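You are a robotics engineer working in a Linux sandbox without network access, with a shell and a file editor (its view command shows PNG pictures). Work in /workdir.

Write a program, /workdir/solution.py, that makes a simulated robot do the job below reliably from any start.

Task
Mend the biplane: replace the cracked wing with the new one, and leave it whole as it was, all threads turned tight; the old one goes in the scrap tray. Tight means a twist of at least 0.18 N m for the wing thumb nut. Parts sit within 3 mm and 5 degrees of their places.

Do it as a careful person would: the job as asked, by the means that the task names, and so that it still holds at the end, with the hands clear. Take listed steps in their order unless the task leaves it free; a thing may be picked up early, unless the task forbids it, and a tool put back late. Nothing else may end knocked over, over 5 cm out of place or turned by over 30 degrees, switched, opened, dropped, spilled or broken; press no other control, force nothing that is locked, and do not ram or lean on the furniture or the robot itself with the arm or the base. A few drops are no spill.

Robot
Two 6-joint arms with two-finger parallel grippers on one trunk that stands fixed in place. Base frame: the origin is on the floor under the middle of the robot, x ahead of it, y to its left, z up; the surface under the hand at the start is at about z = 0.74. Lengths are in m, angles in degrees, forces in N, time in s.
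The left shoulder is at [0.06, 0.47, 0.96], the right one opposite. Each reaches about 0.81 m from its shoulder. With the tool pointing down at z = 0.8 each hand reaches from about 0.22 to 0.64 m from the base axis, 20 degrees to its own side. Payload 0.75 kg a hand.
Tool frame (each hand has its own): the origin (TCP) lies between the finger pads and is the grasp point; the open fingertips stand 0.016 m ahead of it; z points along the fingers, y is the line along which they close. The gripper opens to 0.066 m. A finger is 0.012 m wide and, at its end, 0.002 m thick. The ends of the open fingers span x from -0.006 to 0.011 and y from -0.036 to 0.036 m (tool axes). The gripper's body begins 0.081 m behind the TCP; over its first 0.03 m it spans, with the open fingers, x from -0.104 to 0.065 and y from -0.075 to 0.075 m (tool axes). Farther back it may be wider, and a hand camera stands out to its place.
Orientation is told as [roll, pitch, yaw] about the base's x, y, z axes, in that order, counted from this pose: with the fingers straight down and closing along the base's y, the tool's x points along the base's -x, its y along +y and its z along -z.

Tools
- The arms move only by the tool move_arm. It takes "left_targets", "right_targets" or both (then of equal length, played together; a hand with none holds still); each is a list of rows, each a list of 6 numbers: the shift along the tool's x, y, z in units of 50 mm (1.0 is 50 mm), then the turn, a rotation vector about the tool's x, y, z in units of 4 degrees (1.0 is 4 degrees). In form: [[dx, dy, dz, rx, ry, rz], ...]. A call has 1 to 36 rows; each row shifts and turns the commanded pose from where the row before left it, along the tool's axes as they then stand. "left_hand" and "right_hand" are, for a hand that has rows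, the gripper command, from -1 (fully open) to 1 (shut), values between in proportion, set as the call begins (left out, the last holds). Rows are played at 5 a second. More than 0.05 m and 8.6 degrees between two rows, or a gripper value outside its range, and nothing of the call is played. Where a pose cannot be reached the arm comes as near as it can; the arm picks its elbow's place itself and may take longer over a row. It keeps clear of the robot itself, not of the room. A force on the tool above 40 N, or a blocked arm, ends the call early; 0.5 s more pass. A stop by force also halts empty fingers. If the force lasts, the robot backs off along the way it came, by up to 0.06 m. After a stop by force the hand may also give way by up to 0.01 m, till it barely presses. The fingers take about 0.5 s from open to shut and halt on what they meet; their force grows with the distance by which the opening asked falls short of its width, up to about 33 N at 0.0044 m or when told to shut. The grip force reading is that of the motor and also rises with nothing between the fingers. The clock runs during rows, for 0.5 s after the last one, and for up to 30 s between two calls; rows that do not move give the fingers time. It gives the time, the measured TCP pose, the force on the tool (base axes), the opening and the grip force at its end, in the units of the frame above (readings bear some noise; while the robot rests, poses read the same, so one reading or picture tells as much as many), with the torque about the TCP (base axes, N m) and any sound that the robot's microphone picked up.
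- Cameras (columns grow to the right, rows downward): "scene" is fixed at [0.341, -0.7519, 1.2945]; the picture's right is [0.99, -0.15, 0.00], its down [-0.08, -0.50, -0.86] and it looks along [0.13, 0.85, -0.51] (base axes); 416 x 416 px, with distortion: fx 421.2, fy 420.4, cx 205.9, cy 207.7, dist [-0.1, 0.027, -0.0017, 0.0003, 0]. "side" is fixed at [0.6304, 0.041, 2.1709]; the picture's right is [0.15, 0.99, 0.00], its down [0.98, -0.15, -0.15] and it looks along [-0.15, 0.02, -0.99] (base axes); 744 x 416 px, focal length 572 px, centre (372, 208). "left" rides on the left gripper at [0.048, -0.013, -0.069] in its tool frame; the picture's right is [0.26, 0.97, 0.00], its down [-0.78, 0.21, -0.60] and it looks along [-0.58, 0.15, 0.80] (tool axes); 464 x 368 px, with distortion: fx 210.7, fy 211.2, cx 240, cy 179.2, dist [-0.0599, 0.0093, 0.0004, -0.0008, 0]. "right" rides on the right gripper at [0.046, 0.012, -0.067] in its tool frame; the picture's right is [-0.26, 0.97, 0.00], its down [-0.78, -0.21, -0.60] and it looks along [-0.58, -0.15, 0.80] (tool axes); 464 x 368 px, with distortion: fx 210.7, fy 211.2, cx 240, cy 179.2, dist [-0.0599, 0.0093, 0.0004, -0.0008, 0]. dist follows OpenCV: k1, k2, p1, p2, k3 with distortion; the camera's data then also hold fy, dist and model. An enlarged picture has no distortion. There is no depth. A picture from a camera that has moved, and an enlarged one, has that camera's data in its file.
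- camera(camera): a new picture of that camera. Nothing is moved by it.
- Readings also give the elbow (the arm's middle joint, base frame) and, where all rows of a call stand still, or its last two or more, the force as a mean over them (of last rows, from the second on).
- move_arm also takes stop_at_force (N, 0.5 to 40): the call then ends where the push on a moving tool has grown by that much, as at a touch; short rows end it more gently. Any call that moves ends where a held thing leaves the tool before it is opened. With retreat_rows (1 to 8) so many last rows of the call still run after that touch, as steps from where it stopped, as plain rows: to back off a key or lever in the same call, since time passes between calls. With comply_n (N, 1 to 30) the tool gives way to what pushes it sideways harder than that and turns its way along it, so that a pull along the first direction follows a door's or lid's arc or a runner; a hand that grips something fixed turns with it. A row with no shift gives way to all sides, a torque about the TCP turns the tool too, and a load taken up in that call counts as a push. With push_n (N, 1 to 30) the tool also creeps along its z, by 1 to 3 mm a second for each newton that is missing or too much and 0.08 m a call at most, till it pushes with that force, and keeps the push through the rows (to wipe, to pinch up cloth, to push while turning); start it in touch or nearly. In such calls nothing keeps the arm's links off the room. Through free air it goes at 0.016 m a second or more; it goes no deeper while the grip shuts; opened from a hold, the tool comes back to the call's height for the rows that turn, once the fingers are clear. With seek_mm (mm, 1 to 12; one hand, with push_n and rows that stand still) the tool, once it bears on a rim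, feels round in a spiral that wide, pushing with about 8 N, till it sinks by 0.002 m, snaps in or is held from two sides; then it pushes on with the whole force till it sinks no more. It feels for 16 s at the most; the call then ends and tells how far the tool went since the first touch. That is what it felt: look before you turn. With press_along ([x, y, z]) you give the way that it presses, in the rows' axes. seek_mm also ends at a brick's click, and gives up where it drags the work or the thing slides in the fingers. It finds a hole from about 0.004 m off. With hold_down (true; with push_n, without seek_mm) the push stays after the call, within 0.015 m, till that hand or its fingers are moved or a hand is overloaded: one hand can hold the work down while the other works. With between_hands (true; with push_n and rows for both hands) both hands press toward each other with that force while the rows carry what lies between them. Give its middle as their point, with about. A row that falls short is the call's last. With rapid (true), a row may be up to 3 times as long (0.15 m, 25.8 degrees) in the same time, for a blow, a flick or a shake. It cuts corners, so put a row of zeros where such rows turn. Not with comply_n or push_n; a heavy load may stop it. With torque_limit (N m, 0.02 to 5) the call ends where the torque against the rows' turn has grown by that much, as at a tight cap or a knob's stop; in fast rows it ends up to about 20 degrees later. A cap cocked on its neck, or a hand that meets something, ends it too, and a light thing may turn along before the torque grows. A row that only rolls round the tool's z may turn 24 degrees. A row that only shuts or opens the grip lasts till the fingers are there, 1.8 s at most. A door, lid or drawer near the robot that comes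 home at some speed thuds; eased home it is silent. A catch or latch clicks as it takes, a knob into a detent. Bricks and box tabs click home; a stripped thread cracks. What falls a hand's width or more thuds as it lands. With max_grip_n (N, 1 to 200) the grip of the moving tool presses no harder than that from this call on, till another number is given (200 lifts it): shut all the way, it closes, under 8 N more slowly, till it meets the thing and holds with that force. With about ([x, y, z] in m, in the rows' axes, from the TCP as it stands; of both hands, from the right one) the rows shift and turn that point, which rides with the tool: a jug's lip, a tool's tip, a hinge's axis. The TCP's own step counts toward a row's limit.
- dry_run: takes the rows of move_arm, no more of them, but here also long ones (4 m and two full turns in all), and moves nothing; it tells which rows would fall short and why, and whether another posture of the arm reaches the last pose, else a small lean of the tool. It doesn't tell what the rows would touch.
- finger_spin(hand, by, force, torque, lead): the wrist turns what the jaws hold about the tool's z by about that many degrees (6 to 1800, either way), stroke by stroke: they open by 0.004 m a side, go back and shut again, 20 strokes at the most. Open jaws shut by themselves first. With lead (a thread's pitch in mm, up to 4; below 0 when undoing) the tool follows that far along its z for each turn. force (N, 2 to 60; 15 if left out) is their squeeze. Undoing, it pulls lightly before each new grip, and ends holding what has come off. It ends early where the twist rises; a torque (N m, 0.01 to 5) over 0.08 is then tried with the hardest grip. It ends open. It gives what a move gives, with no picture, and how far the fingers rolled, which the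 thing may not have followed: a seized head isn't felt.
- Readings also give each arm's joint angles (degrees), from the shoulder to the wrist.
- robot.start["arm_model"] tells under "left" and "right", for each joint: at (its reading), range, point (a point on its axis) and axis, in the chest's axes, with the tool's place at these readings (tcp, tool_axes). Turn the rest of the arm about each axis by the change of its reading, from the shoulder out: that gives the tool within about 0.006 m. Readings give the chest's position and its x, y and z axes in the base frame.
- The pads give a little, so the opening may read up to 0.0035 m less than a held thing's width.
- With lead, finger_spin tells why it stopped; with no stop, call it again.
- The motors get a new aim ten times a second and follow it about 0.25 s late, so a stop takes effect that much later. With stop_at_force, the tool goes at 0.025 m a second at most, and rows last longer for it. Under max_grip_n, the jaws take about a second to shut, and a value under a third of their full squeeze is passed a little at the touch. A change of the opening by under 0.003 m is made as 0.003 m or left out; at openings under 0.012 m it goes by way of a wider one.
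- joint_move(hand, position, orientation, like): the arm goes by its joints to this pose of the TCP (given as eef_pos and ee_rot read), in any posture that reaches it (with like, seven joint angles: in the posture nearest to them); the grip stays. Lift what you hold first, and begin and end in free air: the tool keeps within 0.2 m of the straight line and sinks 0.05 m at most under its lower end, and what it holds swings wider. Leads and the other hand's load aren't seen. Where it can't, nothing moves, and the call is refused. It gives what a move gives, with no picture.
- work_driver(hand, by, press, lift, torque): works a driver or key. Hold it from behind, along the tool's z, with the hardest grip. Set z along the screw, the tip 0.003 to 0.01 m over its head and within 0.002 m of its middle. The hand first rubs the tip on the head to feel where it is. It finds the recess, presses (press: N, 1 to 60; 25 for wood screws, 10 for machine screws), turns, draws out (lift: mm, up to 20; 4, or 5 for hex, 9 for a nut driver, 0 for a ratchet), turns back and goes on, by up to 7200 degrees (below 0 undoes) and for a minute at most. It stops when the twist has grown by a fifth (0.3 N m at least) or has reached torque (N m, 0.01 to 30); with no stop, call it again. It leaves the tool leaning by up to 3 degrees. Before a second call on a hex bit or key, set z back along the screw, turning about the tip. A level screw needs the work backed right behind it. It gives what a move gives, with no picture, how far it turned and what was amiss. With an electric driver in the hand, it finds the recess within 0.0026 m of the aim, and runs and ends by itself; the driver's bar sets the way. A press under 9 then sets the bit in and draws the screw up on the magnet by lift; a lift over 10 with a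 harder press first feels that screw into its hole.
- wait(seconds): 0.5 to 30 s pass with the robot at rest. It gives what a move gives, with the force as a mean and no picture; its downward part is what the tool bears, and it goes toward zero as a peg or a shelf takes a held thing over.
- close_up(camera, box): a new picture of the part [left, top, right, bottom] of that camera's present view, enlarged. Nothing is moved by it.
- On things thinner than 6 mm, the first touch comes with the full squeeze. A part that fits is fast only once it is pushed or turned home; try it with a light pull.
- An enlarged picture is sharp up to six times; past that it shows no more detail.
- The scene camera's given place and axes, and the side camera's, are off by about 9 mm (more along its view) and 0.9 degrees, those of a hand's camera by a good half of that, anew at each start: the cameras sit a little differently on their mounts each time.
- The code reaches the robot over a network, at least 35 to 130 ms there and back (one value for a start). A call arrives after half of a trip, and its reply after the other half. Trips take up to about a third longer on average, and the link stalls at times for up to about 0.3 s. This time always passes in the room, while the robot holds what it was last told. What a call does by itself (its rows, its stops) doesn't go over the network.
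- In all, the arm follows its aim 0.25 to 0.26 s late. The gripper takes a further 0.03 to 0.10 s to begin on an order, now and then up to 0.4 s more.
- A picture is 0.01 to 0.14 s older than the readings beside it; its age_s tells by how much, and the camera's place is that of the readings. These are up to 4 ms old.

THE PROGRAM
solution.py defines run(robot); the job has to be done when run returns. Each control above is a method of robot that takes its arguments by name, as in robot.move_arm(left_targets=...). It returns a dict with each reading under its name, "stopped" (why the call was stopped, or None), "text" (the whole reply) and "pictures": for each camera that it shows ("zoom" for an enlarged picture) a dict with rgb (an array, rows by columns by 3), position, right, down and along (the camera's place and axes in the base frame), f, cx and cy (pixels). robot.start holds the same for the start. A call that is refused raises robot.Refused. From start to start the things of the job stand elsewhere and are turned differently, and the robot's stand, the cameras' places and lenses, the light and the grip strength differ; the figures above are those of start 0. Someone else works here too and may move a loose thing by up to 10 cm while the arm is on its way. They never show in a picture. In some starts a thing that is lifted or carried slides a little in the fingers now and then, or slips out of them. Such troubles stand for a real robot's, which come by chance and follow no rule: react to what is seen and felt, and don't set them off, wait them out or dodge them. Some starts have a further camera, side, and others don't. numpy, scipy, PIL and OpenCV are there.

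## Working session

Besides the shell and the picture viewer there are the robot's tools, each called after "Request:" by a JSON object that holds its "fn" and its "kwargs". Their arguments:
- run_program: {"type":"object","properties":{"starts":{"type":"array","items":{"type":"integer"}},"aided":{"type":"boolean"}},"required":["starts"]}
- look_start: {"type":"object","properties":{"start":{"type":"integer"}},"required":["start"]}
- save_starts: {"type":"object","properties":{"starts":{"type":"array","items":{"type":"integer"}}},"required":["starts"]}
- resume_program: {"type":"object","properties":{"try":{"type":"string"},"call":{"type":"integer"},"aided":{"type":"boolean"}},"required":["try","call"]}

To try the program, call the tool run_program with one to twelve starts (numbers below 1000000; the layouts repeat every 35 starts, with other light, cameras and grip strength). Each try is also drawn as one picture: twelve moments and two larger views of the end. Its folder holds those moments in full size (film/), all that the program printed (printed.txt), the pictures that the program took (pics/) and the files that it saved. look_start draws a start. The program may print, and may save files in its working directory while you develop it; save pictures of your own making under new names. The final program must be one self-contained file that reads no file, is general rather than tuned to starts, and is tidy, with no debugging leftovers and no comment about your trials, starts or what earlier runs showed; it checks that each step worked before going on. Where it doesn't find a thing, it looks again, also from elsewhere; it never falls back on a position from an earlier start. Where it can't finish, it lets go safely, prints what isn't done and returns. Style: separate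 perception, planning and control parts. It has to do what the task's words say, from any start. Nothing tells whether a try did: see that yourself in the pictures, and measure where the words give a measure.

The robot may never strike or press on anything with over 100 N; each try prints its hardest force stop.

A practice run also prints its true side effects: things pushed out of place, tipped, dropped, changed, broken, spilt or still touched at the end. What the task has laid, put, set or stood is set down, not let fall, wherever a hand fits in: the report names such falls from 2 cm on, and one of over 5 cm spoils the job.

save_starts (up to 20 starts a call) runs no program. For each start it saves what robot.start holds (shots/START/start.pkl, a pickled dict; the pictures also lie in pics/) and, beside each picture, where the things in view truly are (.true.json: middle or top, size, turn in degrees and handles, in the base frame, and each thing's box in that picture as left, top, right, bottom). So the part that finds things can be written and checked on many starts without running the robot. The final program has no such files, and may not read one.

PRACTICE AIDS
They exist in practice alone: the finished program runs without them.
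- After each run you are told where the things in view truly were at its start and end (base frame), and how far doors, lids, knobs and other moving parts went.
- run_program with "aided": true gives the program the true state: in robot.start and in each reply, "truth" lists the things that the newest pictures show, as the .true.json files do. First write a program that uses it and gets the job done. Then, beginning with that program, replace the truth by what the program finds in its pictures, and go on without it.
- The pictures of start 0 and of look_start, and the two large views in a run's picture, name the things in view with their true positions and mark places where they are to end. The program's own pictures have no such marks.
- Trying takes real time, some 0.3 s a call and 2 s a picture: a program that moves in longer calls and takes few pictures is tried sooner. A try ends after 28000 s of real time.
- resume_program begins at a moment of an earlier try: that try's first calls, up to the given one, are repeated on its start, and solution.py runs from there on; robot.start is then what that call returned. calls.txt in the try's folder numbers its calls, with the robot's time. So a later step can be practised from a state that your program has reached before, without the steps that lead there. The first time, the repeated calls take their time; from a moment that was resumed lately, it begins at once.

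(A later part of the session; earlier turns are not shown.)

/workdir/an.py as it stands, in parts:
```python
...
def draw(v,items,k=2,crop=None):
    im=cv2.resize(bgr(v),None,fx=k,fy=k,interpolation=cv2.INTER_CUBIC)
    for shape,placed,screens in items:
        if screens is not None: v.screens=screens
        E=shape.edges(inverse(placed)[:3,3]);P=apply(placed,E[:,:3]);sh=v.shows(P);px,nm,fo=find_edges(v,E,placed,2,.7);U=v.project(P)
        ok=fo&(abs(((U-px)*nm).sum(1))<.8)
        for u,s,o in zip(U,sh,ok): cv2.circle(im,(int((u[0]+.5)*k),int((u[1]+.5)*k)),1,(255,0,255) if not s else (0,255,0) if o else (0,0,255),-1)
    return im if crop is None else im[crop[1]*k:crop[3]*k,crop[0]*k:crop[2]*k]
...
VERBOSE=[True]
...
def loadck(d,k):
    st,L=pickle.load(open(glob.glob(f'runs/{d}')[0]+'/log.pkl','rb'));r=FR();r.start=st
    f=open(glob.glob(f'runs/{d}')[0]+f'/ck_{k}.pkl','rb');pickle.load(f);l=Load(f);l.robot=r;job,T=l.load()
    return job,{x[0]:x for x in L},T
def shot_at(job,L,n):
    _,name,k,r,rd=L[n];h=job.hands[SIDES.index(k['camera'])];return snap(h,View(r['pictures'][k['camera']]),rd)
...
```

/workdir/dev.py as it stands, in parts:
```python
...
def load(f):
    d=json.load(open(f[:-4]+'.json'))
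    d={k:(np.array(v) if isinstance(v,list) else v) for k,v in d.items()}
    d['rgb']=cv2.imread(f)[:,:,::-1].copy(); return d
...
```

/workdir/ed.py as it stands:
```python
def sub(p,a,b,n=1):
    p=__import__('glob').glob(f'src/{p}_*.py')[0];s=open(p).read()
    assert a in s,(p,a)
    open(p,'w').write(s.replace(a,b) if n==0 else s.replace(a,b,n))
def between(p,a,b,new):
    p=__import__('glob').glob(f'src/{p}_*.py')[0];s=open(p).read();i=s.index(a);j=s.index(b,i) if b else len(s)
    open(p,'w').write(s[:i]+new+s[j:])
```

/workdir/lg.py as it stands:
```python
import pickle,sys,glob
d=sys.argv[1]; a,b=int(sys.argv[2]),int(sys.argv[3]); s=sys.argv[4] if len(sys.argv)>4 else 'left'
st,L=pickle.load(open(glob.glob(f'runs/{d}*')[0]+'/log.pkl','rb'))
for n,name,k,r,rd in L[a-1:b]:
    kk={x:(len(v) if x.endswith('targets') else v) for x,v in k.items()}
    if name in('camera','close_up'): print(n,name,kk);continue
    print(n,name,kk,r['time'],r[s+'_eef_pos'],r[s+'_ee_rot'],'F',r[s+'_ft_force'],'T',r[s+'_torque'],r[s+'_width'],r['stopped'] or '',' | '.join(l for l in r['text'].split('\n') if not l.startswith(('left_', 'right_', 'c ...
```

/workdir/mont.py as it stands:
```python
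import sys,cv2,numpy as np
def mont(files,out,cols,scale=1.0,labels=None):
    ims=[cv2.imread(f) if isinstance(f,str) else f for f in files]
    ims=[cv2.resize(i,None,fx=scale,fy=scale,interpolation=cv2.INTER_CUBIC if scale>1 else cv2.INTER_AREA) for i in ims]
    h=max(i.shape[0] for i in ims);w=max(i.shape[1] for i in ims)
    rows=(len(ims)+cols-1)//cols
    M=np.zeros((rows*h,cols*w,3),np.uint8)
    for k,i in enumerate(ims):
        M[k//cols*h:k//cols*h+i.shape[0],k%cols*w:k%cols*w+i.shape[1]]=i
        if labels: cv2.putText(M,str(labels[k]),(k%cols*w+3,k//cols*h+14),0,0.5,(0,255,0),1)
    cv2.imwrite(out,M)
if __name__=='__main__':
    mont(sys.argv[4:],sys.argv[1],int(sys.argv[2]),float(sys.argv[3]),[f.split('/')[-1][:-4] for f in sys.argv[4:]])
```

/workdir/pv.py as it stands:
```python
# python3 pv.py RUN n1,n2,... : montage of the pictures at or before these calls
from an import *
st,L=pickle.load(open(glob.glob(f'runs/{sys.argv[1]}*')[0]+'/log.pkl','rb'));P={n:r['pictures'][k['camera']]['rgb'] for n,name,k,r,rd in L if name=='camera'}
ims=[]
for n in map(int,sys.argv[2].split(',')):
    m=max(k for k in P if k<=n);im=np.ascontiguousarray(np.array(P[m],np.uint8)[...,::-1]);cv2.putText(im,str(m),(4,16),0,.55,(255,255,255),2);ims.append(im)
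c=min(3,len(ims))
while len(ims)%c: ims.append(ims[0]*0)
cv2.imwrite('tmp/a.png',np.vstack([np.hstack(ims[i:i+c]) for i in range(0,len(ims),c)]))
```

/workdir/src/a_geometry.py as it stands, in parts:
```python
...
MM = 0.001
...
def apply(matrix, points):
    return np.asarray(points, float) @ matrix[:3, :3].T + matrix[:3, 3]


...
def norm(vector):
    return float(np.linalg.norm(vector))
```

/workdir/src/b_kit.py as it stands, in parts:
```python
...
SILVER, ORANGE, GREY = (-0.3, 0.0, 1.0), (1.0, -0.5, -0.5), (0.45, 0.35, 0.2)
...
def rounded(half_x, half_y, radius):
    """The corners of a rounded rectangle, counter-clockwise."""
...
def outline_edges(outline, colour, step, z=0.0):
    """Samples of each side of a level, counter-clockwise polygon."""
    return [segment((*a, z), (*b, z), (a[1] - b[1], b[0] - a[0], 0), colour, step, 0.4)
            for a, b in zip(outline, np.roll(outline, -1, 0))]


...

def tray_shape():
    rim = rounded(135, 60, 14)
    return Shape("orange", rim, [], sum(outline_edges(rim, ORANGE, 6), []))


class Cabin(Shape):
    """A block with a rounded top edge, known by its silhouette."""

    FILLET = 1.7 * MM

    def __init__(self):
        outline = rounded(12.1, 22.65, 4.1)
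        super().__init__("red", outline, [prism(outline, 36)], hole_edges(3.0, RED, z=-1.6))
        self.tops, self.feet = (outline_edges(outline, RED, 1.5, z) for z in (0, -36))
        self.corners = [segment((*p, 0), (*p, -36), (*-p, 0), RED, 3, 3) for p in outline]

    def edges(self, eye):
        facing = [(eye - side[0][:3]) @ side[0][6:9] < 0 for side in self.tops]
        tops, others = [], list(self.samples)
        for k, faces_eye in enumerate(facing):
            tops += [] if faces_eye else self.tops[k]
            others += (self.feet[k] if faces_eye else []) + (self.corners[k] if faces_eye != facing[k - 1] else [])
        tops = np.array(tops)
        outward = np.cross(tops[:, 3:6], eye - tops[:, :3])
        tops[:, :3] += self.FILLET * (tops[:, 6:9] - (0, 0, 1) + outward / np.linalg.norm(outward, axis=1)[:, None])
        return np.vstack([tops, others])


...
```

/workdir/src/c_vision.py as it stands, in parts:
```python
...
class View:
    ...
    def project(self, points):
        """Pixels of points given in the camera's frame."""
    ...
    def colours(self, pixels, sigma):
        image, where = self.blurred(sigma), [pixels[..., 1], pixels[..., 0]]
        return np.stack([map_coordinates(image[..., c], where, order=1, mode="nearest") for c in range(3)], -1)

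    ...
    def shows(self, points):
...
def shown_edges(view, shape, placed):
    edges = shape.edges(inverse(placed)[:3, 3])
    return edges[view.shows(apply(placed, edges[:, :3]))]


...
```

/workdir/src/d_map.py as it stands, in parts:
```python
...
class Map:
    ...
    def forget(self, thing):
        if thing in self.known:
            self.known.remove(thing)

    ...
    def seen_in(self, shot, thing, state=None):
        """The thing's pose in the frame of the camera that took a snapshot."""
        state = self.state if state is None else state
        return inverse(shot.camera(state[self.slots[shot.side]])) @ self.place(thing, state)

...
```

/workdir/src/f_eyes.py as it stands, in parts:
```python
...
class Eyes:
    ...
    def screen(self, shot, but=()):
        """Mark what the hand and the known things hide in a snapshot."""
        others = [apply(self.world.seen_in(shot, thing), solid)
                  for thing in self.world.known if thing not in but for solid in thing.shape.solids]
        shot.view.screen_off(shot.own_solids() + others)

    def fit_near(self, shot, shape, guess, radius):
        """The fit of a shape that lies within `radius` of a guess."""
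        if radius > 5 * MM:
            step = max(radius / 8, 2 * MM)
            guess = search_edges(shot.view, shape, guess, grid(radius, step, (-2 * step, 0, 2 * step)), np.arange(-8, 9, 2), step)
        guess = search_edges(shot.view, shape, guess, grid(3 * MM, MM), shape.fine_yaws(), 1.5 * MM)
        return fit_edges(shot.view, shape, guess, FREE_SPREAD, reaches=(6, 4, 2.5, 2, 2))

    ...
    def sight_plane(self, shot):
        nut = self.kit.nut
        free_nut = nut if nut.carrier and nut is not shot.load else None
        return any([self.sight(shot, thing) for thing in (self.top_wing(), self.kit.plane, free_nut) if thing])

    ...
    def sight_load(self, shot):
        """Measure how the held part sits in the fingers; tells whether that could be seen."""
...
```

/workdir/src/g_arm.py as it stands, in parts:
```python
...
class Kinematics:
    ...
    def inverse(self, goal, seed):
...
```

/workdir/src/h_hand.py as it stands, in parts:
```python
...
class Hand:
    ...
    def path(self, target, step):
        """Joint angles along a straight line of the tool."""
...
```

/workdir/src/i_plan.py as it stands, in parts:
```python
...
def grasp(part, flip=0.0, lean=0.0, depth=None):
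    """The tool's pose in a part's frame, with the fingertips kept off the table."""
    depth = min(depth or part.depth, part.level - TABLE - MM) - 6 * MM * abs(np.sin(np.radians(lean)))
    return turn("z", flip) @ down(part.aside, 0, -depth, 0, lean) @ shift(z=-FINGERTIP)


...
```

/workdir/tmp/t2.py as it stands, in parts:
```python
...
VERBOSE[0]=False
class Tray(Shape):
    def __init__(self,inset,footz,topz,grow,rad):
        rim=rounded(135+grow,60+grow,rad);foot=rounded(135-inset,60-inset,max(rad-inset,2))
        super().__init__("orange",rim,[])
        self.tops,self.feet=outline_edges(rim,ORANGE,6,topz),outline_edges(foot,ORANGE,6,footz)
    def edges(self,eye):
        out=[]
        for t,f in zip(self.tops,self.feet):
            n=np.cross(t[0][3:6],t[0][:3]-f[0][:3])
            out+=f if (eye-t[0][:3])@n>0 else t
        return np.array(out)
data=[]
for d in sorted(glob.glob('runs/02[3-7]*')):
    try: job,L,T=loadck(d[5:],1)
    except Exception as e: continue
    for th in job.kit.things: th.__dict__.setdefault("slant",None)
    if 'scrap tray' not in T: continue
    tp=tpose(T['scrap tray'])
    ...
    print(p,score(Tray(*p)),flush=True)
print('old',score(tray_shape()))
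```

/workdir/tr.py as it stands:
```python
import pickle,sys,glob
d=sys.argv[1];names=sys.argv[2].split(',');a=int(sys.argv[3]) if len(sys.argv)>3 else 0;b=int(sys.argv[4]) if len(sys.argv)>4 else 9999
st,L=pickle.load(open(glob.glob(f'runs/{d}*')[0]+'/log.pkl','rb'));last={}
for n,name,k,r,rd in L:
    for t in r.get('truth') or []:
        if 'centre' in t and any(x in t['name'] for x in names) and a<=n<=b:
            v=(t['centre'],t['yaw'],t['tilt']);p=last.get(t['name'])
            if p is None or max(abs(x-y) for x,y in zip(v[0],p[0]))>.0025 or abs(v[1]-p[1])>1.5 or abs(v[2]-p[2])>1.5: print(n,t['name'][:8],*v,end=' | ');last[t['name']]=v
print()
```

```bash
cd /workdir && cat > tmp/e1.py <<'E'
import sys;sys.path.insert(0,'.')
from ed import *
between('b','def tray_shape():','class Cabin','''class Tray(Shape):
    """A shallow tray with walls that lean outward, known by its silhouette."""

    def __init__(self):
        rim = rounded(135.5, 60.5, 12)
        super().__init__("orange", rim, [])
        self.tops, self.feet = outline_edges(rim, ORANGE, 6, -1), outline_edges(rounded(132, 57, 9), ORANGE, 6, -20)

    def edges(self, eye):
        edges = []
        for top, foot in zip(self.tops, self.feet):
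            outward = np.cross(top[0][3:6], top[0][:3] - foot[0][:3])
            edges += foot if (eye - top[0][:3]) @ outward > 0 else top
        return np.array(edges)


''')
sub('b','tray_shape()','Tray()')
E
python3 tmp/e1.py; python3 tr.py 027_start49 nut,fuselage 100 240; python3 lg.py 027_start49 108 120 | cut -c1-250; python3 pv.py 027_start49 111,115,117,119,121,124; grep -l slipped runs/*/printed.txt; grep -h "slipped" runs/*/out.txt
```

```text
100 biplane  [0.389, 0.217, 0.799] 173.0 0 | 100 wing thu [0.394, 0.251, 0.858] -44.0 0 | 101 wing thu [0.393, 0.25, 0.858] -81.0 0 | 108 wing thu [0.394, 0.251, 0.858] -116.0 1 | 110 wing thu [0.394, 0.251, 0.872] -116.0 0 | 112 wing thu [0.382, 0.24, 0.86] -71.0 90 | 113 wing thu [0.384, 0.237, 0.86] -70.0 90 | 
108 move_arm {'left_targets': 14, 'torque_limit': 0.15} 211.5 [0.3925, 0.2498, 0.871] [2.8, 1.9, 131.5] F [4.0, -3.4, 8.8] T [0.18, 0.04, -0.03] 0.0265  
109 move_arm {'left_targets': 3} 212.7 [0.3924, 0.2497, 0.8711] [2.7, 1.8, 132.0] F [2.3, -2.0, 0.4] T [0.17, 0.04, -0.1] 0.0265  
110 move_arm {'left_targets': 7} 214.6 [0.3925, 0.2499, 0.8844] [2.8, 1.6, 131.9] F [5.6, -3.9, -0.6] T [0.08, 0.22, 0.08] 0.0265  
111 camera {'camera': 'left'}
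112 move_arm {'left_targets': 4} 216.5 [0.3903, 0.2516, 0.9298] [3.0, 1.6, 131.6] F [-0.9, -0.6, -2.0] T [0.02, -0.08, -0.01] 0.0 stopped in row 4 (left hand): the held thing left the tool; the commanded pose is now the measured one stopped in row 4 
113 move_arm {'left_targets': 3} 217.7 [0.3907, 0.2513, 0.9296] [2.9, 1.8, 131.6] F [4.4, -3.7, 1.4] T [0.17, 0.13, -0.03] 0.0  
114 move_arm {'left_targets': 1, 'left_hand': -1.0} 218.8 [0.3907, 0.2514, 0.9296] [2.9, 1.8, 131.6] F [2.1, -1.5, 0.4] T [0.07, 0.03, -0.02] 0.0659  
115 move_arm {'left_targets': 7} 220.8 [0.3898, 0.2494, 1.0709] [3.3, 1.5, 130.3] F [3.4, -2.8, 1.7] T [0.08, 0.19, -0.01] 0.0659  
116 move_arm {'left_targets': 24} 226.2 [0.3883, 0.2506, 1.0697] [-3.0, -0.9, -32.5] F [-0.7, -0.3, 0.3] T [0.05, -0.03, 0.06] 0.0659  
117 camera {'camera': 'left'}
118 move_arm {'left_targets': 12} 233.6 [0.3894, 0.25, 1.0694] [-1.7, 2.8, 37.3] F [6.1, -3.9, 3.5] T [0.08, 0.22, -0.03] 0.0659  
119 camera {'camera': 'left'}
120 move_arm {'left_targets': 15} 241.2 [0.5579, 0.3192, 0.9323] [-11.3, 3.7, -54.8] F [-2.7, 0.4, -0.5] T [-0.03, 0.07, 0.0] 0.0659  
runs/019_start0/printed.txt
runs/021_start4/printed.txt
runs/027_start49/printed.txt
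    raise Dropped(f"the {self.load.name} slipped out of the fingers")
<run_path>.Dropped: the cracked wing slipped out of the fingers
    raise Dropped(f"the {self.load.name} slipped out of the fingers")
<run_path>.Dropped: the thumb nut slipped out of the fingers
112 SETBACK the thumb nut slipped out of the fingers [385.96 252.93 923.52]
```

View /workdir/tmp/a.png

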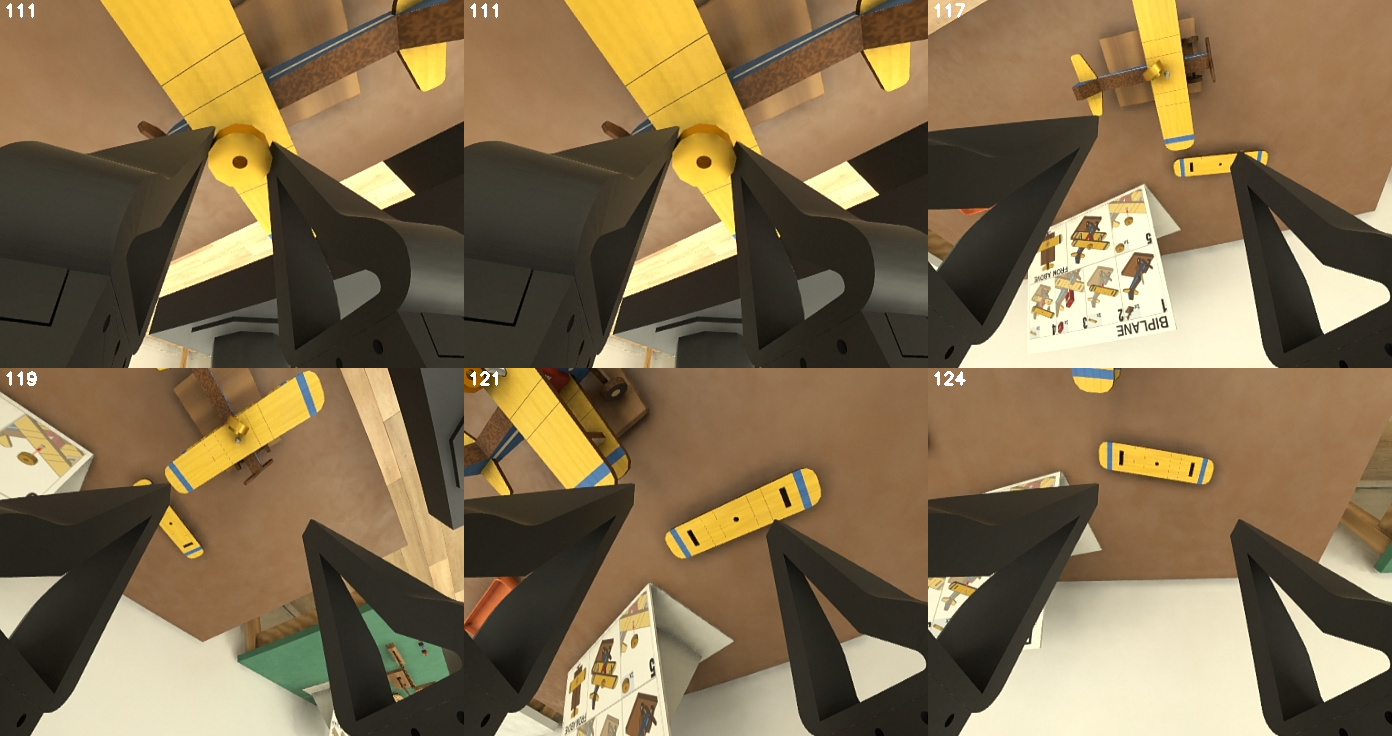

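```bash
cd /workdir && for d in runs/02[0-7]*; do echo -n "$d: "; python3 - "$d" <<'E'
import re,sys,os
d=sys.argv[1]
if not os.path.exists(d+'/out.txt'): print();sys.exit()
o=[];last=''
for l in open(d+'/out.txt'):
    m=re.match(r'(\d+) load (.*?) \d+ [\d.]+ \[(.*)\]',l)
    if m:
        v=list(map(float,m[3].split()))
        if max(map(abs,v[:3]))>3.5 or max(abs(v[3]),abs(v[4]))>6: o.append(f'{m[1]}:{m[2][:5]}{[round(x) for x in v]}')
    if 'no load sight' in l: o.append(l.split()[0]+':NOSIGHT '+l.split()[4])
    if '=====' in l: last=l.split()[2]
    if 'slipped' in l or 'FOUND' in l: o.append(l.strip()[:60])
print('last',last,' '.join(o))
E
done 2>&1 | cut -c1-330
```

```text
runs/020_start4: last 10 314:NOSIGHT thumb
runs/021_start4: last  raise Dropped(f"the {self.load.name} slipped out of the fing <run_path>.Dropped: the thumb nut slipped out of the fingers
runs/022_start4: last  
runs/023_start47: last 9 105:thumb[0, 0, -7, 0, 0, 5]
runs/023_start48: last 5 
runs/023_start49: last 8 160:NOSIGHT thumb 368:upper[-1, 0, 4, 0, -6, 0] 370:upper[-1, 0, 6, 0, -10, 0]
runs/023_start50: last 5 
runs/023_start51: last 10 305:upper[0, 0, -6, 0, -16, 0] 371:NOSIGHT thumb 373:NOSIGHT thumb 378:NOSIGHT thumb 381:NOSIGHT thumb
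runs/023_start52: last 5 
runs/023_start53: last 6 249:new w[-2, 0, 6, 0, -10, 0] 274:new w[-1, 0, 4, 0, -7, 0] 278:new w[0, 1, 4, 0, -5, 1]
runs/023_start54: last 10 476:NOSIGHT thumb
runs/024_start49: last  
runs/024_start53: last  
runs/025_start53: last  
runs/026_start47: last 10 305:NOSIGHT thumb 311:NOSIGHT thumb 382:NOSIGHT thumb
runs/026_start48: last 5 95:thumb[0, 0, -6, 0, 0, -2]
runs/026_start49: last 6 127:thumb[0, 0, -6, 0, 1, -5] 345 FOUND biplane [385.08 272.71 798.  ] -177 0 truth [[0.39 496 FOUND biplane [385.05 271.98 798.  ] -176 0 truth [[0.39
runs/026_start50: last 8 184:crack[-4, 0, 0, 0, 0, 0] 622 FOUND biplane [432.1  157.36 798.  ] -171 0 truth [[0.46 683 FOUND biplane [431.75 157.39 798.  ] -171 0 truth [[0.46
runs/026_start52: last 5 44 FOUND biplane [412.81   5.42 798.  ] -142 0 truth [[0.428 63 FOUND biplane [413.32   5.75 798.  ] -142 0 truth [[0.428
runs/026_start53: last 10 249 FOUND cabin [391.16 539.17 776.  ] 159 0 truth [[0.405,  338:NOSIGHT thumb 340:NOSIGHT thumb 350:NOSIGHT thumb 353:NOSIGHT thumb
runs/027_start48: last 10 149:cabin[0, 0, -4, 0, -1, 0] 336 FOUND biplane [429.86 171.83 798.  ] 123 0 truth [[0.408 344 FOUND biplane [429.39 174.06 798.  ] -57 0 truth [[0.408 350 FOUND biplane [431.43 173.63 798.  ] -57 0 truth [[0.408 355:NOSIGHT thumb 357:NOSIGHT thumb 360:NOSIGHT thumb 363:NOSIGHT thumb 431:NOSIGHT thumb 4
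runs/027_start49: last 2 112 SETBACK the thumb nut slipped out of the fingers [385.96 119 FOUND thumb nut [553.93 316.15 861.75] -57 12 truth [[0. 232 FOUND thumb nut [ 715.56 -222.12  759.89] -45 3 truth [[
runs/027_start50: last 5 
runs/027_start52: last 7 174:cabin[1, 0, -8, 0, 0, 0] 302:cabin[0, 0, 12, -1, 2, 0]
runs/027_start65: last 10 263:cabin[0, 0, -4, 0, 0, 0] 325:NOSIGHT thumb 327:NOSIGHT thumb 329:NOSIGHT thumb 341:NOSIGHT thumb 422:NOSIGHT thumb
runs/027_start75: last 10 512:NOSIGHT thumb
```

```bash
cd /workdir && ls runs/021_start4 runs/027_start49; tail -12 runs/021_start4/out.txt | head -4 | cut -c1-200; grep -v -E "^ +(File|[~^]|[a-z])" runs/021_start4/out.txt | tail -22 | cut -c1-200; python3 tr.py 021_start4 nut | tail -c 600; for r in 023_start47:105 026_start48:95 026_start49:127 027_start52:174 027_start52:302; do d=${r%:*}; n=${r#*:}; echo "== $r"; awk -v n=$n '$1>=n-6 && $1<=n+1' runs/$d/out.txt | grep -v update | cut -c1-150; done
```

```text
runs/021_start4:
calls.txt
film
film.png
log.pkl
out.txt
pics
printed.txt
solution.py

runs/027_start49:
calls.txt
ck_0.pkl
ck_1.pkl
ck_2.pkl
film
film.png
log.pkl
out.txt
pics
printed.txt
solution.py
463 CUT stopped in row 5 (left hand): the held thing left the tool; the commanded pose is now the measured one stopped in row 5 (left hand): the held thing left the tool; the commanded pose is now the
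463 Traceback (most recent call last):
  File "solution.py", line 1812, in run
    experiment(job)
429 move left [371.56 127.28 865.5 ] [-0.68 -1.18  0.32 -0.16  0.04 -4.14] [3.6, -4.7, 0.3]
430 move left [371.56 127.28 865.5 ] [-0.58 -1.18  0.22 -0.16  0.04 -4.14] [4.3, -4.4, -0.7]
431 move left [371.56 127.28 865.5 ] [-0.58 -1.28  0.22 -0.16  0.04 -4.14] [4.5, -5.2, -1.1]
432 move left [371.56 127.28 865.5 ] [-0.58 -1.28  0.22 -0.16  0.04 -4.14] [4.4, -4.0, 0.2]
433 move left [371.56 127.28 865.5 ] [-0.59 -1.38  0.22 -0.16  0.04 -4.14] [4.5, -5.2, -0.8]
433 servo FAILED [-0.59 -1.38  0.22 -0.16  0.04 -4.14]
438 -168.2 0.238 0.218 lag 5.7 20.0 0.0269 (-58.0, -163.0)
440 -165.3 0.211 0.23 lag 5.71 16.3 0.0269 
442 -161.9 0.149 0.159 lag 5.21 17.3 0.0269 
444 -154.3 0.309 0.23 lag 6.12 16.6 0.0267 
447 -146.6 0.297 0.194 lag 6.43 18.2 0.0265 (-62.0, -163.0)
449 -139.0 0.383 0.361 lag 6.93 18.8 0.0266 
451 -131.1 0.421 0.388 lag 7.44 18.0 0.0266 
453 -123.2 0.381 0.279 lag 7.25 18.9 0.0267 
456 -114.3 0.221 0.244 lag 6.54 16.9 0.0263 (-67.0, -163.0)
458 -105.8 0.142 0.105 lag 6.34 18.5 0.0255 
460 -97.9 0.182 0.107 lag 6.53 17.4 0.0244 
462 -89.1 0.157 0.029 lag 6.32 14.1 0.0225 
463 CUT stopped in row 5 (left hand): the held thing left the tool; the commanded pose is now the measured one stopped in row 5 (left hand): the held thing left the tool; the commanded pose is now the
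463 Traceback (most recent call last):
<run_path>.Dropped: the thumb nut slipped out of the fingers

422 wing thu [0.375, 0.135, 0.852] -58.0 0 | 443 wing thu [0.375, 0.135, 0.852] -60.0 0 | 446 wing thu [0.375, 0.135, 0.852] -62.0 0 | 450 wing thu [0.375, 0.135, 0.852] -64.0 0 | 452 wing thu [0.375, 0.135, 0.852] -66.0 0 | 463 wing thu [0.368, 0.135, 0.852] -63.0 0 | 
== 023_start47:105
100 move left [423.55 141.45 887.32] [ 0.53 -0.53  1.14 -0.19 -0.04  0.12] [-0.8, -0.2, -2.1]
102 move left [422.64 141.93 930.  ] [ 0.93 -0.62  0.77 -0.17 -0.1  -0.23] [0.2, 0.1, -2.0]
103 move left [420.52 447.64 930.  ] [ 1.89  1.29 -0.55  0.79  0.11 -0.41] [0.7, -0.5, -0.3]
104 move left [420.52 447.64 779.32] [ 1.67  1.95  0.08  0.67 -0.12 -0.26] [1.5, -0.5, -0.8]
105 load thumb nut 53 0.81 [ 0.01 -0.41 -7.44  0.08  0.23  4.53]
106 move left [420.1  447.8  765.76] [ 0.14  3.55 -2.19  0.78  0.06 -0.47] [-2.7, -0.3, 5.7]
== 026_start48:95
90 move left [422.96 170.56 885.84] [ 0.02  0.14  1.21 -0.13 -0.14  0.12] [3.1, -2.1, -1.4]
91 rise of upper wing 109 0.4714144588043867
91 spot thumb nut [332. 656. 753.] -30 0.03
92 move left [422.94 170.42 930.  ] [-0.75  0.63  0.67  0.05  0.14 -0.16] [7.7, -5.4, 0.4]
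93 move left [332.25 655.98 930.  ] [ 1.05 -1.11  1.07  0.2  -0.18 -0.32] [2.5, 3.0, -0.5]
94 move left [332.25 655.98 777.84] [ 1.04  0.52  0.62  0.11 -0.13 -0.15] [0.3, -0.2, -2.5]
95 load thumb nut 59 0.86 [ 0.36  0.16 -6.29  0.08  0.28 -1.89]
96 move left [331.81 656.06 763.13] [ 1.49  0.74 -2.67  0.16 -0.29 -0.41] [-2.5, -1.2, 10.0]
== 026_start49:127
122 move left [384.68 265.59 886.01] [ 0.18 -2.21 -1.8   0.07  0.16  0.07] [1.0, -1.1, 0.1]
123 rise of upper wing 50 1.3309010988287184
123 spot thumb nut [460. 512. 753.] 75 0.035
124 move left [384.51 267.8  930.  ] [ 1.55 -2.39 -0.21  0.04 -0.03  0.34] [-2.1, 1.3, -1.6]
125 move left [460.25 512.46 930.  ] [-2.2  -0.91 -0.35 -0.11 -0.13  0.03] [2.1, -0.1, 0.0]
126 move left [460.25 512.46 778.01] [ 0.83 -0.73 -2.14 -0.   -0.27  0.18] [-0.5, -1.2, -0.2]
127 load thumb nut 57 0.86 [ 0.27  0.06 -6.48  0.24  0.61 -5.08]
128 move left [460.14 512.09 763.49] [ 1.19 -2.77 -0.61 -0.25 -0.17  0.17] [0.8, -0.5, 3.4]
== 027_start52:174
168 move left [381.4   35.51 839.5 ] [-0.28 -2.13 -0.97 -0.08 -0.06  0.02] [-2.1, 2.5, 0.7]
170 move left [381.4   35.51 839.5 ] [-1.4  -0.74  0.84 -0.01  0.01  0.01] [3.8, -5.3, -0.1]
171 servo 3 1 [-0.66 -0.78  0.73] [-0.01  0.01  0.01]
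173 move left [382.42  35.26 930.  ] [ 0.23 -0.73  4.13 -0.28 -0.15  0.05] [3.1, -4.6, -1.6]
174 load cabin 110 0.94 [ 0.59  0.13 -8.37 -0.01  0.5   0.21]
174 spot cabin [540. 352. 776.] 30 0.033
175 move left [541.58 352.76 930.  ] [ 1.   -1.44  1.09 -0.03 -0.36  0.08] [0.9, 0.1, -0.9]
== 027_start52:302
296 PROBE hover cabin off [0.2 0.3] z [0.862, 0.898] yaw 0.0 tilt 1 plane [0.405, 0.009, 0.799] -139.0 0
298 load cabin 117 0.95 [-0.03 -0.01  0.04  0.03 -0.02 -0.02]
298 dip cabin 1.1 off [0.4  0.41] pivot 0.2 [2.4, -1.3, 2.9]
300 load cabin 118 0.95 [ 0.08  0.   -0.    0.03  0.14  0.03]
300 dip cabin 3.5 off [0.46 0.44] pivot 0.3 [-3.4, 5.0, 1.1]
301 move left [380.01  34.2  836.13] [ 0.15  1.49 -0.77  0.4   0.03 -0.11] [2.7, -3.4, -0.5]
302 load cabin 108 0.88 [ 0.2   0.31 11.84 -0.78  2.47 -0.12]
302 seat cabin 10.6 [2.7, -3.4, -0.5]
303 move left [379.65  34.03 821.93] [ -1.16   1.68 -13.43   0.67   0.42  -0.27] [-1.7, 2.6, 13.2]
```

```bash
cd /workdir && awk '$1>=318 && $1<=375' runs/027_start48/out.txt | grep -v guess | cut -c1-170 | head -70; cat > tmp/t1.py <<'E'
import sys;sys.path.insert(0,'.')
from an import *
job,L,T=loadck('027_start48',9)
VERBOSE[0]=False
print([k for k in L if L[k][1]=='camera' and 315<k<345])
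E
python3 tmp/t1.py
```

```text
318 load thumb nut 56 0.69 [-0.03 -0.01  0.4   0.12  0.4   0.43]
319 move left [331.24 655.31 930.  ] [ 1.12  0.28 -0.12 -0.06  0.18 -0.03] [1.1, 0.9, -0.4]
320 move left [479.15 144.35 930.  ] [-0.01 -1.42 -1.1  -0.25  0.16  0.01] [-3.0, 2.8, -1.0]
321 move left [479.15 144.35 886.31] [-0.66 -0.32  0.11 -0.03  0.05 -0.13] [2.9, -3.5, 0.6]
322 load thumb nut 49 0.62 [-0.1  -0.07  0.22  0.03  0.18  0.03]
322 update upper wing 84 0.92 [ 0.97  0.05 -1.97  0.38 -0.23 -0.05] 1.2
322 update biplane 26 0.61 [-0.58 -1.55  3.54  0.49 -0.78  0.1 ] 4.6
323 move left [426.04 171.79 886.29] [-1.26 -1.18  2.01 -0.13 -0.02 -0.21] [4.3, -3.1, -0.2]
324 load thumb nut 49 0.72 [-0.01  0.02  0.04  0.06  0.09  0.45]
324 update upper wing 60 0.67 [ 0.07  0.24 -0.64 -0.02 -0.07 -0.03] 1.4
325 move left [426.09 171.72 879.74] [ 0.15 -0.54 -0.12 -0.26 -0.17 -0.1 ] [0.2, -0.6, -0.8]
326 load thumb nut 49 0.62 [-0.03 -0.03  0.01 -0.04 -0.05 -0.13]
326 update upper wing 58 0.57 [ 0.07 -0.04 -0.16 -0.08  0.06 -0.04] 0.5
326 no sight biplane 15 0.0
327 move left [426.89 171.06 879.87] [-0.25 -0.85  2.61 -0.19 -0.11 -0.13] [1.3, -1.0, -2.6]
332 servo 6 1 [ 0.27 -0.12  0.21] [-0.15 -0.09 -0.11]
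333 load thumb nut 52 0.62 [-0.07 -0.    0.11  0.09 -0.17 -0.07]
333 no sight upper wing 57 0.5
333 SETBACK the biplane is not where it was last seen [425.93 171.54 798.  ]
334 move left [ 426.62  171.4  1070.  ] [-0.01 -0.9  -1.92 -0.07  0.2   0.08] [0.4, 1.2, -1.2]
335 move left [ 552.33  326.53 1070.  ] [ 0.99 -1.8  -5.84  0.06  0.23  0.05] [-14.9, 5.5, -6.6]
336 facing [(41, np.float64(0.73)), (39, np.float64(0.3))]
336 update upper wing 149 0.93 [ 0.01  0.01  0.88  0.35 -0.53  0.  ] 1.5
336 FOUND biplane [429.86 171.83 798.  ] 123 0 truth [[0.408, 0.161, 0.799], 124.0, 0, [0.74, 0.857]]
337 move left [483.21 144.14 930.  ] [ 0.47  1.54 -1.84 -0.01 -0.05 -0.08] [-7.5, 5.4, -2.3]
338 move left [483.21 144.14 885.77] [0.82 0.09 0.23 0.06 0.17 0.04] [3.3, -1.6, -0.2]
339 load thumb nut 47 0.62 [ 0.69  0.07 -0.41 -0.03  0.11 -2.97]
339 update upper wing 80 0.92 [ 2.04  2.67  0.61 -0.39  0.38  0.  ] 3.9
339 update biplane 37 0.75 [-0.02  0.9  -0.68  0.69 -0.51 -0.14] 1.6
340 move left [427.45 172.99 886.54] [ 0.19  0.44  2.76 -0.09 -0.15 -0.06] [3.7, -2.9, -1.4]
341 load thumb nut 45 0.62 [ 0.07  0.    0.01  0.12 -0.3  -0.34]
341 no sight upper wing 56 0.25
341 SETBACK the biplane is not where it was last seen [427.06 172.25 798.  ]
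342 move left [ 427.26  172.55 1070.  ] [-1.28 -0.33 -0.4   0.03  0.03 -0.  ] [-1.6, 1.2, -1.3]
343 move left [ 553.05  327.58 1070.  ] [ 0.24 -1.1  -2.08 -0.02  0.28 -0.11] [-11.4, 3.3, -7.5]
344 facing [(39, np.float64(0.69)), (42, np.float64(0.27))]
344 update upper wing 145 0.91 [-0.   -0.    0.81 -0.14  0.35  0.  ] 1.3
344 FOUND biplane [429.39 174.06 798.  ] -57 0 truth [[0.408, 0.161, 0.799], 124.0, 0, [0.74, 0.857]]
345 move left [477.73 209.69 930.  ] [ 1.23  1.53  0.35  0.   -0.18  0.01] [-5.2, 3.6, -2.2]
346 move left [477.73 209.69 886.1 ] [ 0.24  0.98  1.59 -0.   -0.21  0.19] [2.3, -2.4, -0.8]
347 load thumb nut 54 0.66 [ 0.12  0.04 -0.21 -0.03  0.14 -0.38]
347 no sight upper wing 32 0.0
347 no sight biplane 42 0.37
347 SETBACK the biplane is not where it was last seen [429.39 174.06 798.  ]
348 move left [ 477.5   208.71 1070.  ] [ 0.36 -1.33 -0.98  0.02 -0.05  0.03] [-8.5, 4.9, -6.1]
349 move left [ 554.44  330.15 1070.  ] [-1.06 -2.81 -0.99 -0.04  0.21 -0.25] [-11.0, 2.6, -7.0]
350 facing [(38, np.float64(0.61)), (41, np.float64(0.25))]
350 update upper wing 146 0.92 [-0.   -0.    0.21 -0.33  0.58  0.  ] 2.4
350 FOUND biplane [431.43 173.63 798.  ] -57 0 truth [[0.408, 0.161, 0.799], 124.0, 0, [0.74, 0.857]]
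351 move left [479.52 209.54 930.  ] [ 0.25  1.18  0.64  0.1  -0.06  0.14] [-2.6, 1.9, -3.0]
352 move left [479.52 209.54 886.33] [-0.14  0.32  1.24  0.02 -0.02 -0.08] [-0.8, -0.5, -1.2]
353 load thumb nut 55 0.72 [ 0.17  0.02 -1.27 -0.1   0.21 -2.64]
353 update upper wing 37 0.62 [-1.53 -2.9  -0.08  0.93 -0.19  0.07] 10.5
353 no sight biplane 49 0.48
354 move left [426.98 174.5  888.  ] [-0.74  0.69  2.48 -0.05 -0.02  0.05] [5.2, -4.3, -1.1]
355 no load sight thumb nut 6 0.05
355 update upper wing 96 0.93 [-0.36 -0.48  0.64  0.04 -0.6  -0.01] 3.7
355 no sight biplane 26 0.0
356 move left [425.68 175.05 881.5 ] [ 0.    0.33  0.93 -0.03 -0.06  0.05] [4.1, -3.3, -1.3]
357 no load sight thumb nut 4 0.07
357 update upper wing 98 0.93 [-0.14 -0.55 -0.23  0.26 -0.15  0.02] 3.2
357 no sight biplane 26 0.05
359 servo 2 0 [ 0.13 -0.18 -0.05] [-0.4  -0.51  0.07]
360 no load sight thumb nut 5 0.05
360 update upper wing 96 0.93 [-0.47 -0.08 -0.07  0.04 -0.14 -0.02] 0.4
360 no sight biplane 26 0.0
360 lined up 1 [-0.05 -0.18 -0.05] [-0.01 -0.01  0.07]
361 PROBE hover thumb nut off [-0.5 -1.1] z [0.863, 0.876] yaw -61.0 tilt 0 plane [0.408, 0.161, 0.799] 124.0 0
363 no load sight thumb nut 27 0.24
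363 dip thumb nut 5.2 off [-0.56 -1.35] pivot 0.6 [-5.0, 3.5, 0.7]
[318, 322, 324, 326, 333, 336, 339, 341, 344]
```

```bash
cd /workdir && cat > tmp/t1.py <<'E'
import sys;sys.path.insert(0,'.')
from an import *
job,L,T=loadck('027_start48',9)
VERBOSE[0]=False
h=job.worker;k=job.kit;w=job.world
h.load=k.nut;h.load_pose=inverse(grasp(k.nut));w.forget(k.nut)
ims=[]
for n in [322,324,326,333,341,357]:
    s=shot_at(job,L,n);job.eyes.sight_load(s);job.eyes.sight_plane(s)
    job.eyes.screen(s,but=[k.upper_wing]);f=job.eyes.fit_near(s,k.upper_wing.shape,w.seen_in(s,k.upper_wing),0);print(n,f.matched,f.share)
    if n in(322,333,341,357): ims.append(draw(s.view,[(k.upper_wing.shape,f.placed,None)],k=2))
cv2.imwrite('tmp/a.png',np.vstack([np.hstack(ims[:2]),np.hstack(ims[2:])]))
E
python3 tmp/t1.py
```

```text
322 84 0.9142857142857143
324 60 0.6666666666666666
326 57 0.5714285714285714
333 56 0.5
341 56 0.25
357 97 0.9302325581395349
```

View /workdir/tmp/a.png

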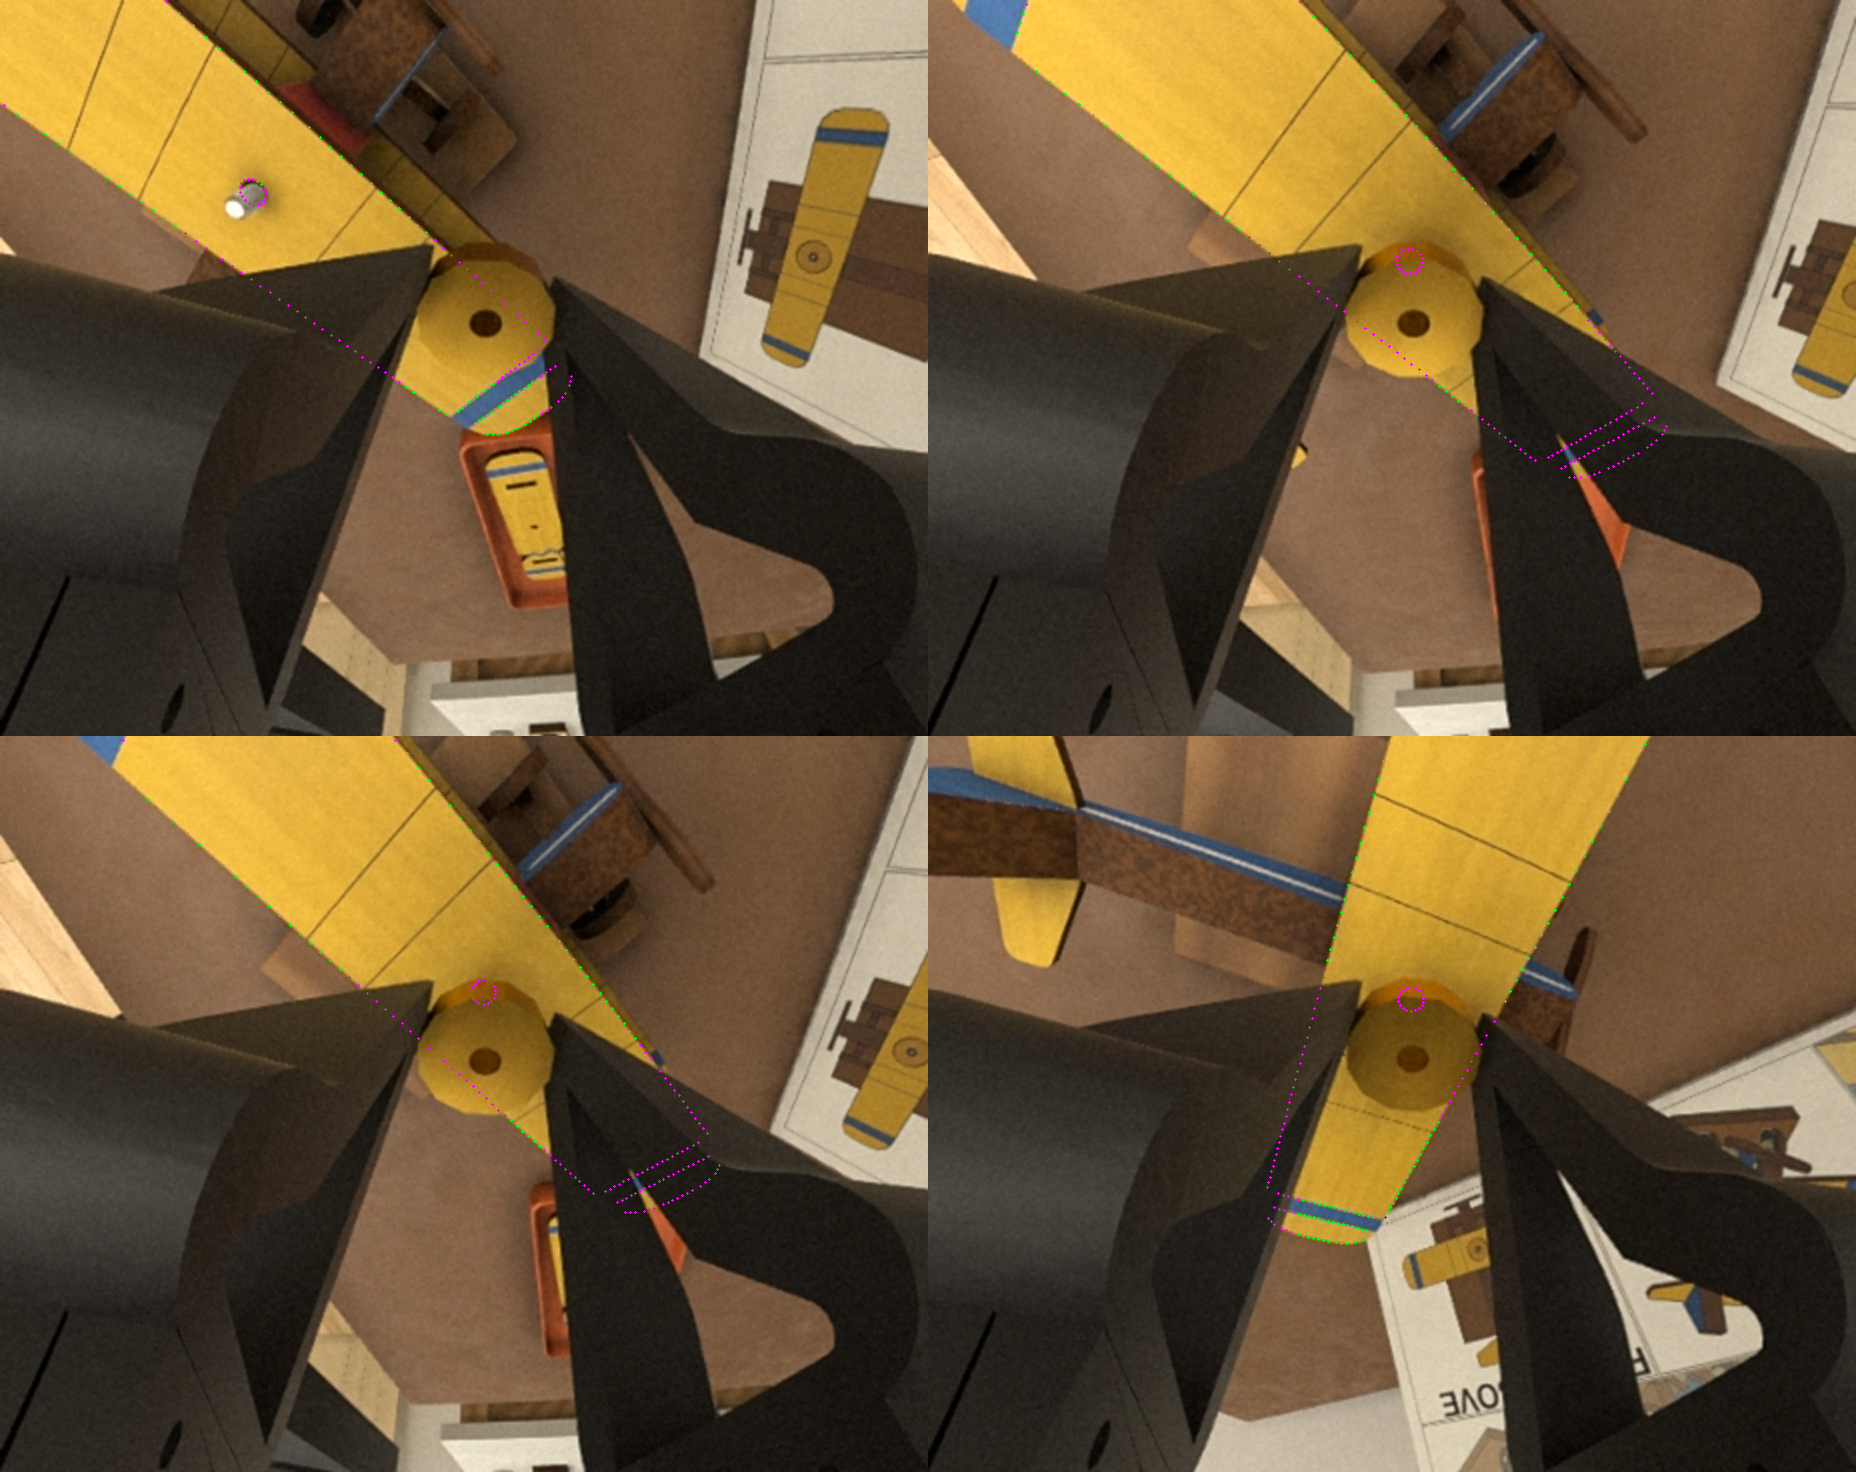

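```bash
cd /workdir && cat > tmp/t1.py <<'E'
import sys;sys.path.insert(0,'.')
from an import *
VERBOSE[0]=False
def prof(s,placed,hs):
    xs=np.arange(-hs,hs,.1);P=np.array([[(x,y,0) for y in np.arange(-18,19,2)] for x in xs])*MM
    Q=apply(placed,P);c=s.view.colours(s.view.project(Q),.3)[...,:2].mean(-1);sh=s.view.shows(Q)
    v=np.where(sh.sum(1)>4,(c*sh).sum(1)/np.maximum(sh.sum(1),1),np.nan)
    from scipy.ndimage import median_filter
    d=median_filter(np.nan_to_num(v),51)-v
    return [(round(xs[i],1),round(d[i]),round(norm(Q[i,9])*1000)) for i in range(10,len(xs)-10) if d[i]>5 and d[i]==np.nanmax(d[i-10:i+11]) and 8<abs(xs[i])<hs-26]
for run in ('027_start48','027_start75'):
  for ck,name in((3,'upper_wing'),(4,'old_wing'),(6,'new_wing'),(7,'new_wing'),(9,'upper_wing')):
    job,L,T=loadck(run,ck);f=open(f'runs/{run}/ck_{ck}.pkl','rb');n0=pickle.load(f)[0]
    th=getattr(job.kit,name);w=job.world;c=0
    for n in [k for k in L if L[k][1]=='camera' and n0<k<n0+22 and L[k][2]['camera']=='left']:
        s=shot_at(job,L,n);job.eyes.screen(s,but=[th]);g=w.seen_in(s,th)
        if len(shown_edges(s.view,th.shape,g))<60: continue
        f=job.eyes.fit_near(s,th.shape,g,0)
        if f.share>.8 and c<2: c+=1;print(run,name,n,prof(s,f.placed,112 if name=='upper_wing' else 100))
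E
python3 tmp/t1.py | sed 's/np.float64//g'
```

```text
027_start48 upper_wing 123 [((-40.2), 23, 163), ((-22.2), 32, 158), ((21.5), 44, 154)]
027_start48 upper_wing 125 [((-40.1), 33, 109), ((-22.1), 42, 100), ((21.7), 74, 93)]
027_start48 old_wing 140 [((-63.6), 21, 218), ((-40.1), 13, 208), ((21.4), 19, 194), ((39.2), 28, 193), ((46.5), 13, 193), ((58.2), 19, 194)]
027_start48 old_wing 142 [((-62.9), 11, 164), ((-40.2), 15, 151), ((21.5), 33, 129), ((39.4), 40, 128), ((46.7), 12, 128)]
027_start48 new_wing 203 [((-21.3), 35, 187), ((22.5), 21, 190), ((40.4), 19, 194)]
027_start48 new_wing 205 [((-21.9), 66, 93), ((22.0), 38, 100), ((40.0), 29, 108)]
027_start48 new_wing 237 [((-63.1), 9, 212)]
027_start75 upper_wing 138 [((-21.0), 38, 160), ((22.6), 28, 164), ((40.5), 20, 170)]
027_start75 upper_wing 140 [((-21.6), 57, 98), ((22.4), 33, 106), ((40.2), 29, 114)]
027_start75 old_wing 155 [((-63.5), 20, 228), ((-40.2), 11, 218), ((21.4), 16, 203), ((39.3), 21, 202), ((46.6), 12, 202), ((60.1), 7, 202)]
027_start75 old_wing 157 [((-63.0), 10, 172), ((-40.1), 13, 158), ((21.6), 31, 136), ((39.5), 42, 135), ((46.9), 13, 135), ((58.7), 12, 135)]
027_start75 new_wing 226 [((-40.5), 17, 204), ((-22.6), 21, 200), ((21.1), 33, 196), ((39.0), 37, 197)]
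027_start75 new_wing 228 [((-40.0), 27, 117), ((-22.1), 35, 109), ((21.8), 56, 100)]
027_start75 upper_wing 393 [((-40.3), 36, 131), ((-22.3), 45, 133), ((21.7), 29, 146), ((39.6), 31, 155)]
```

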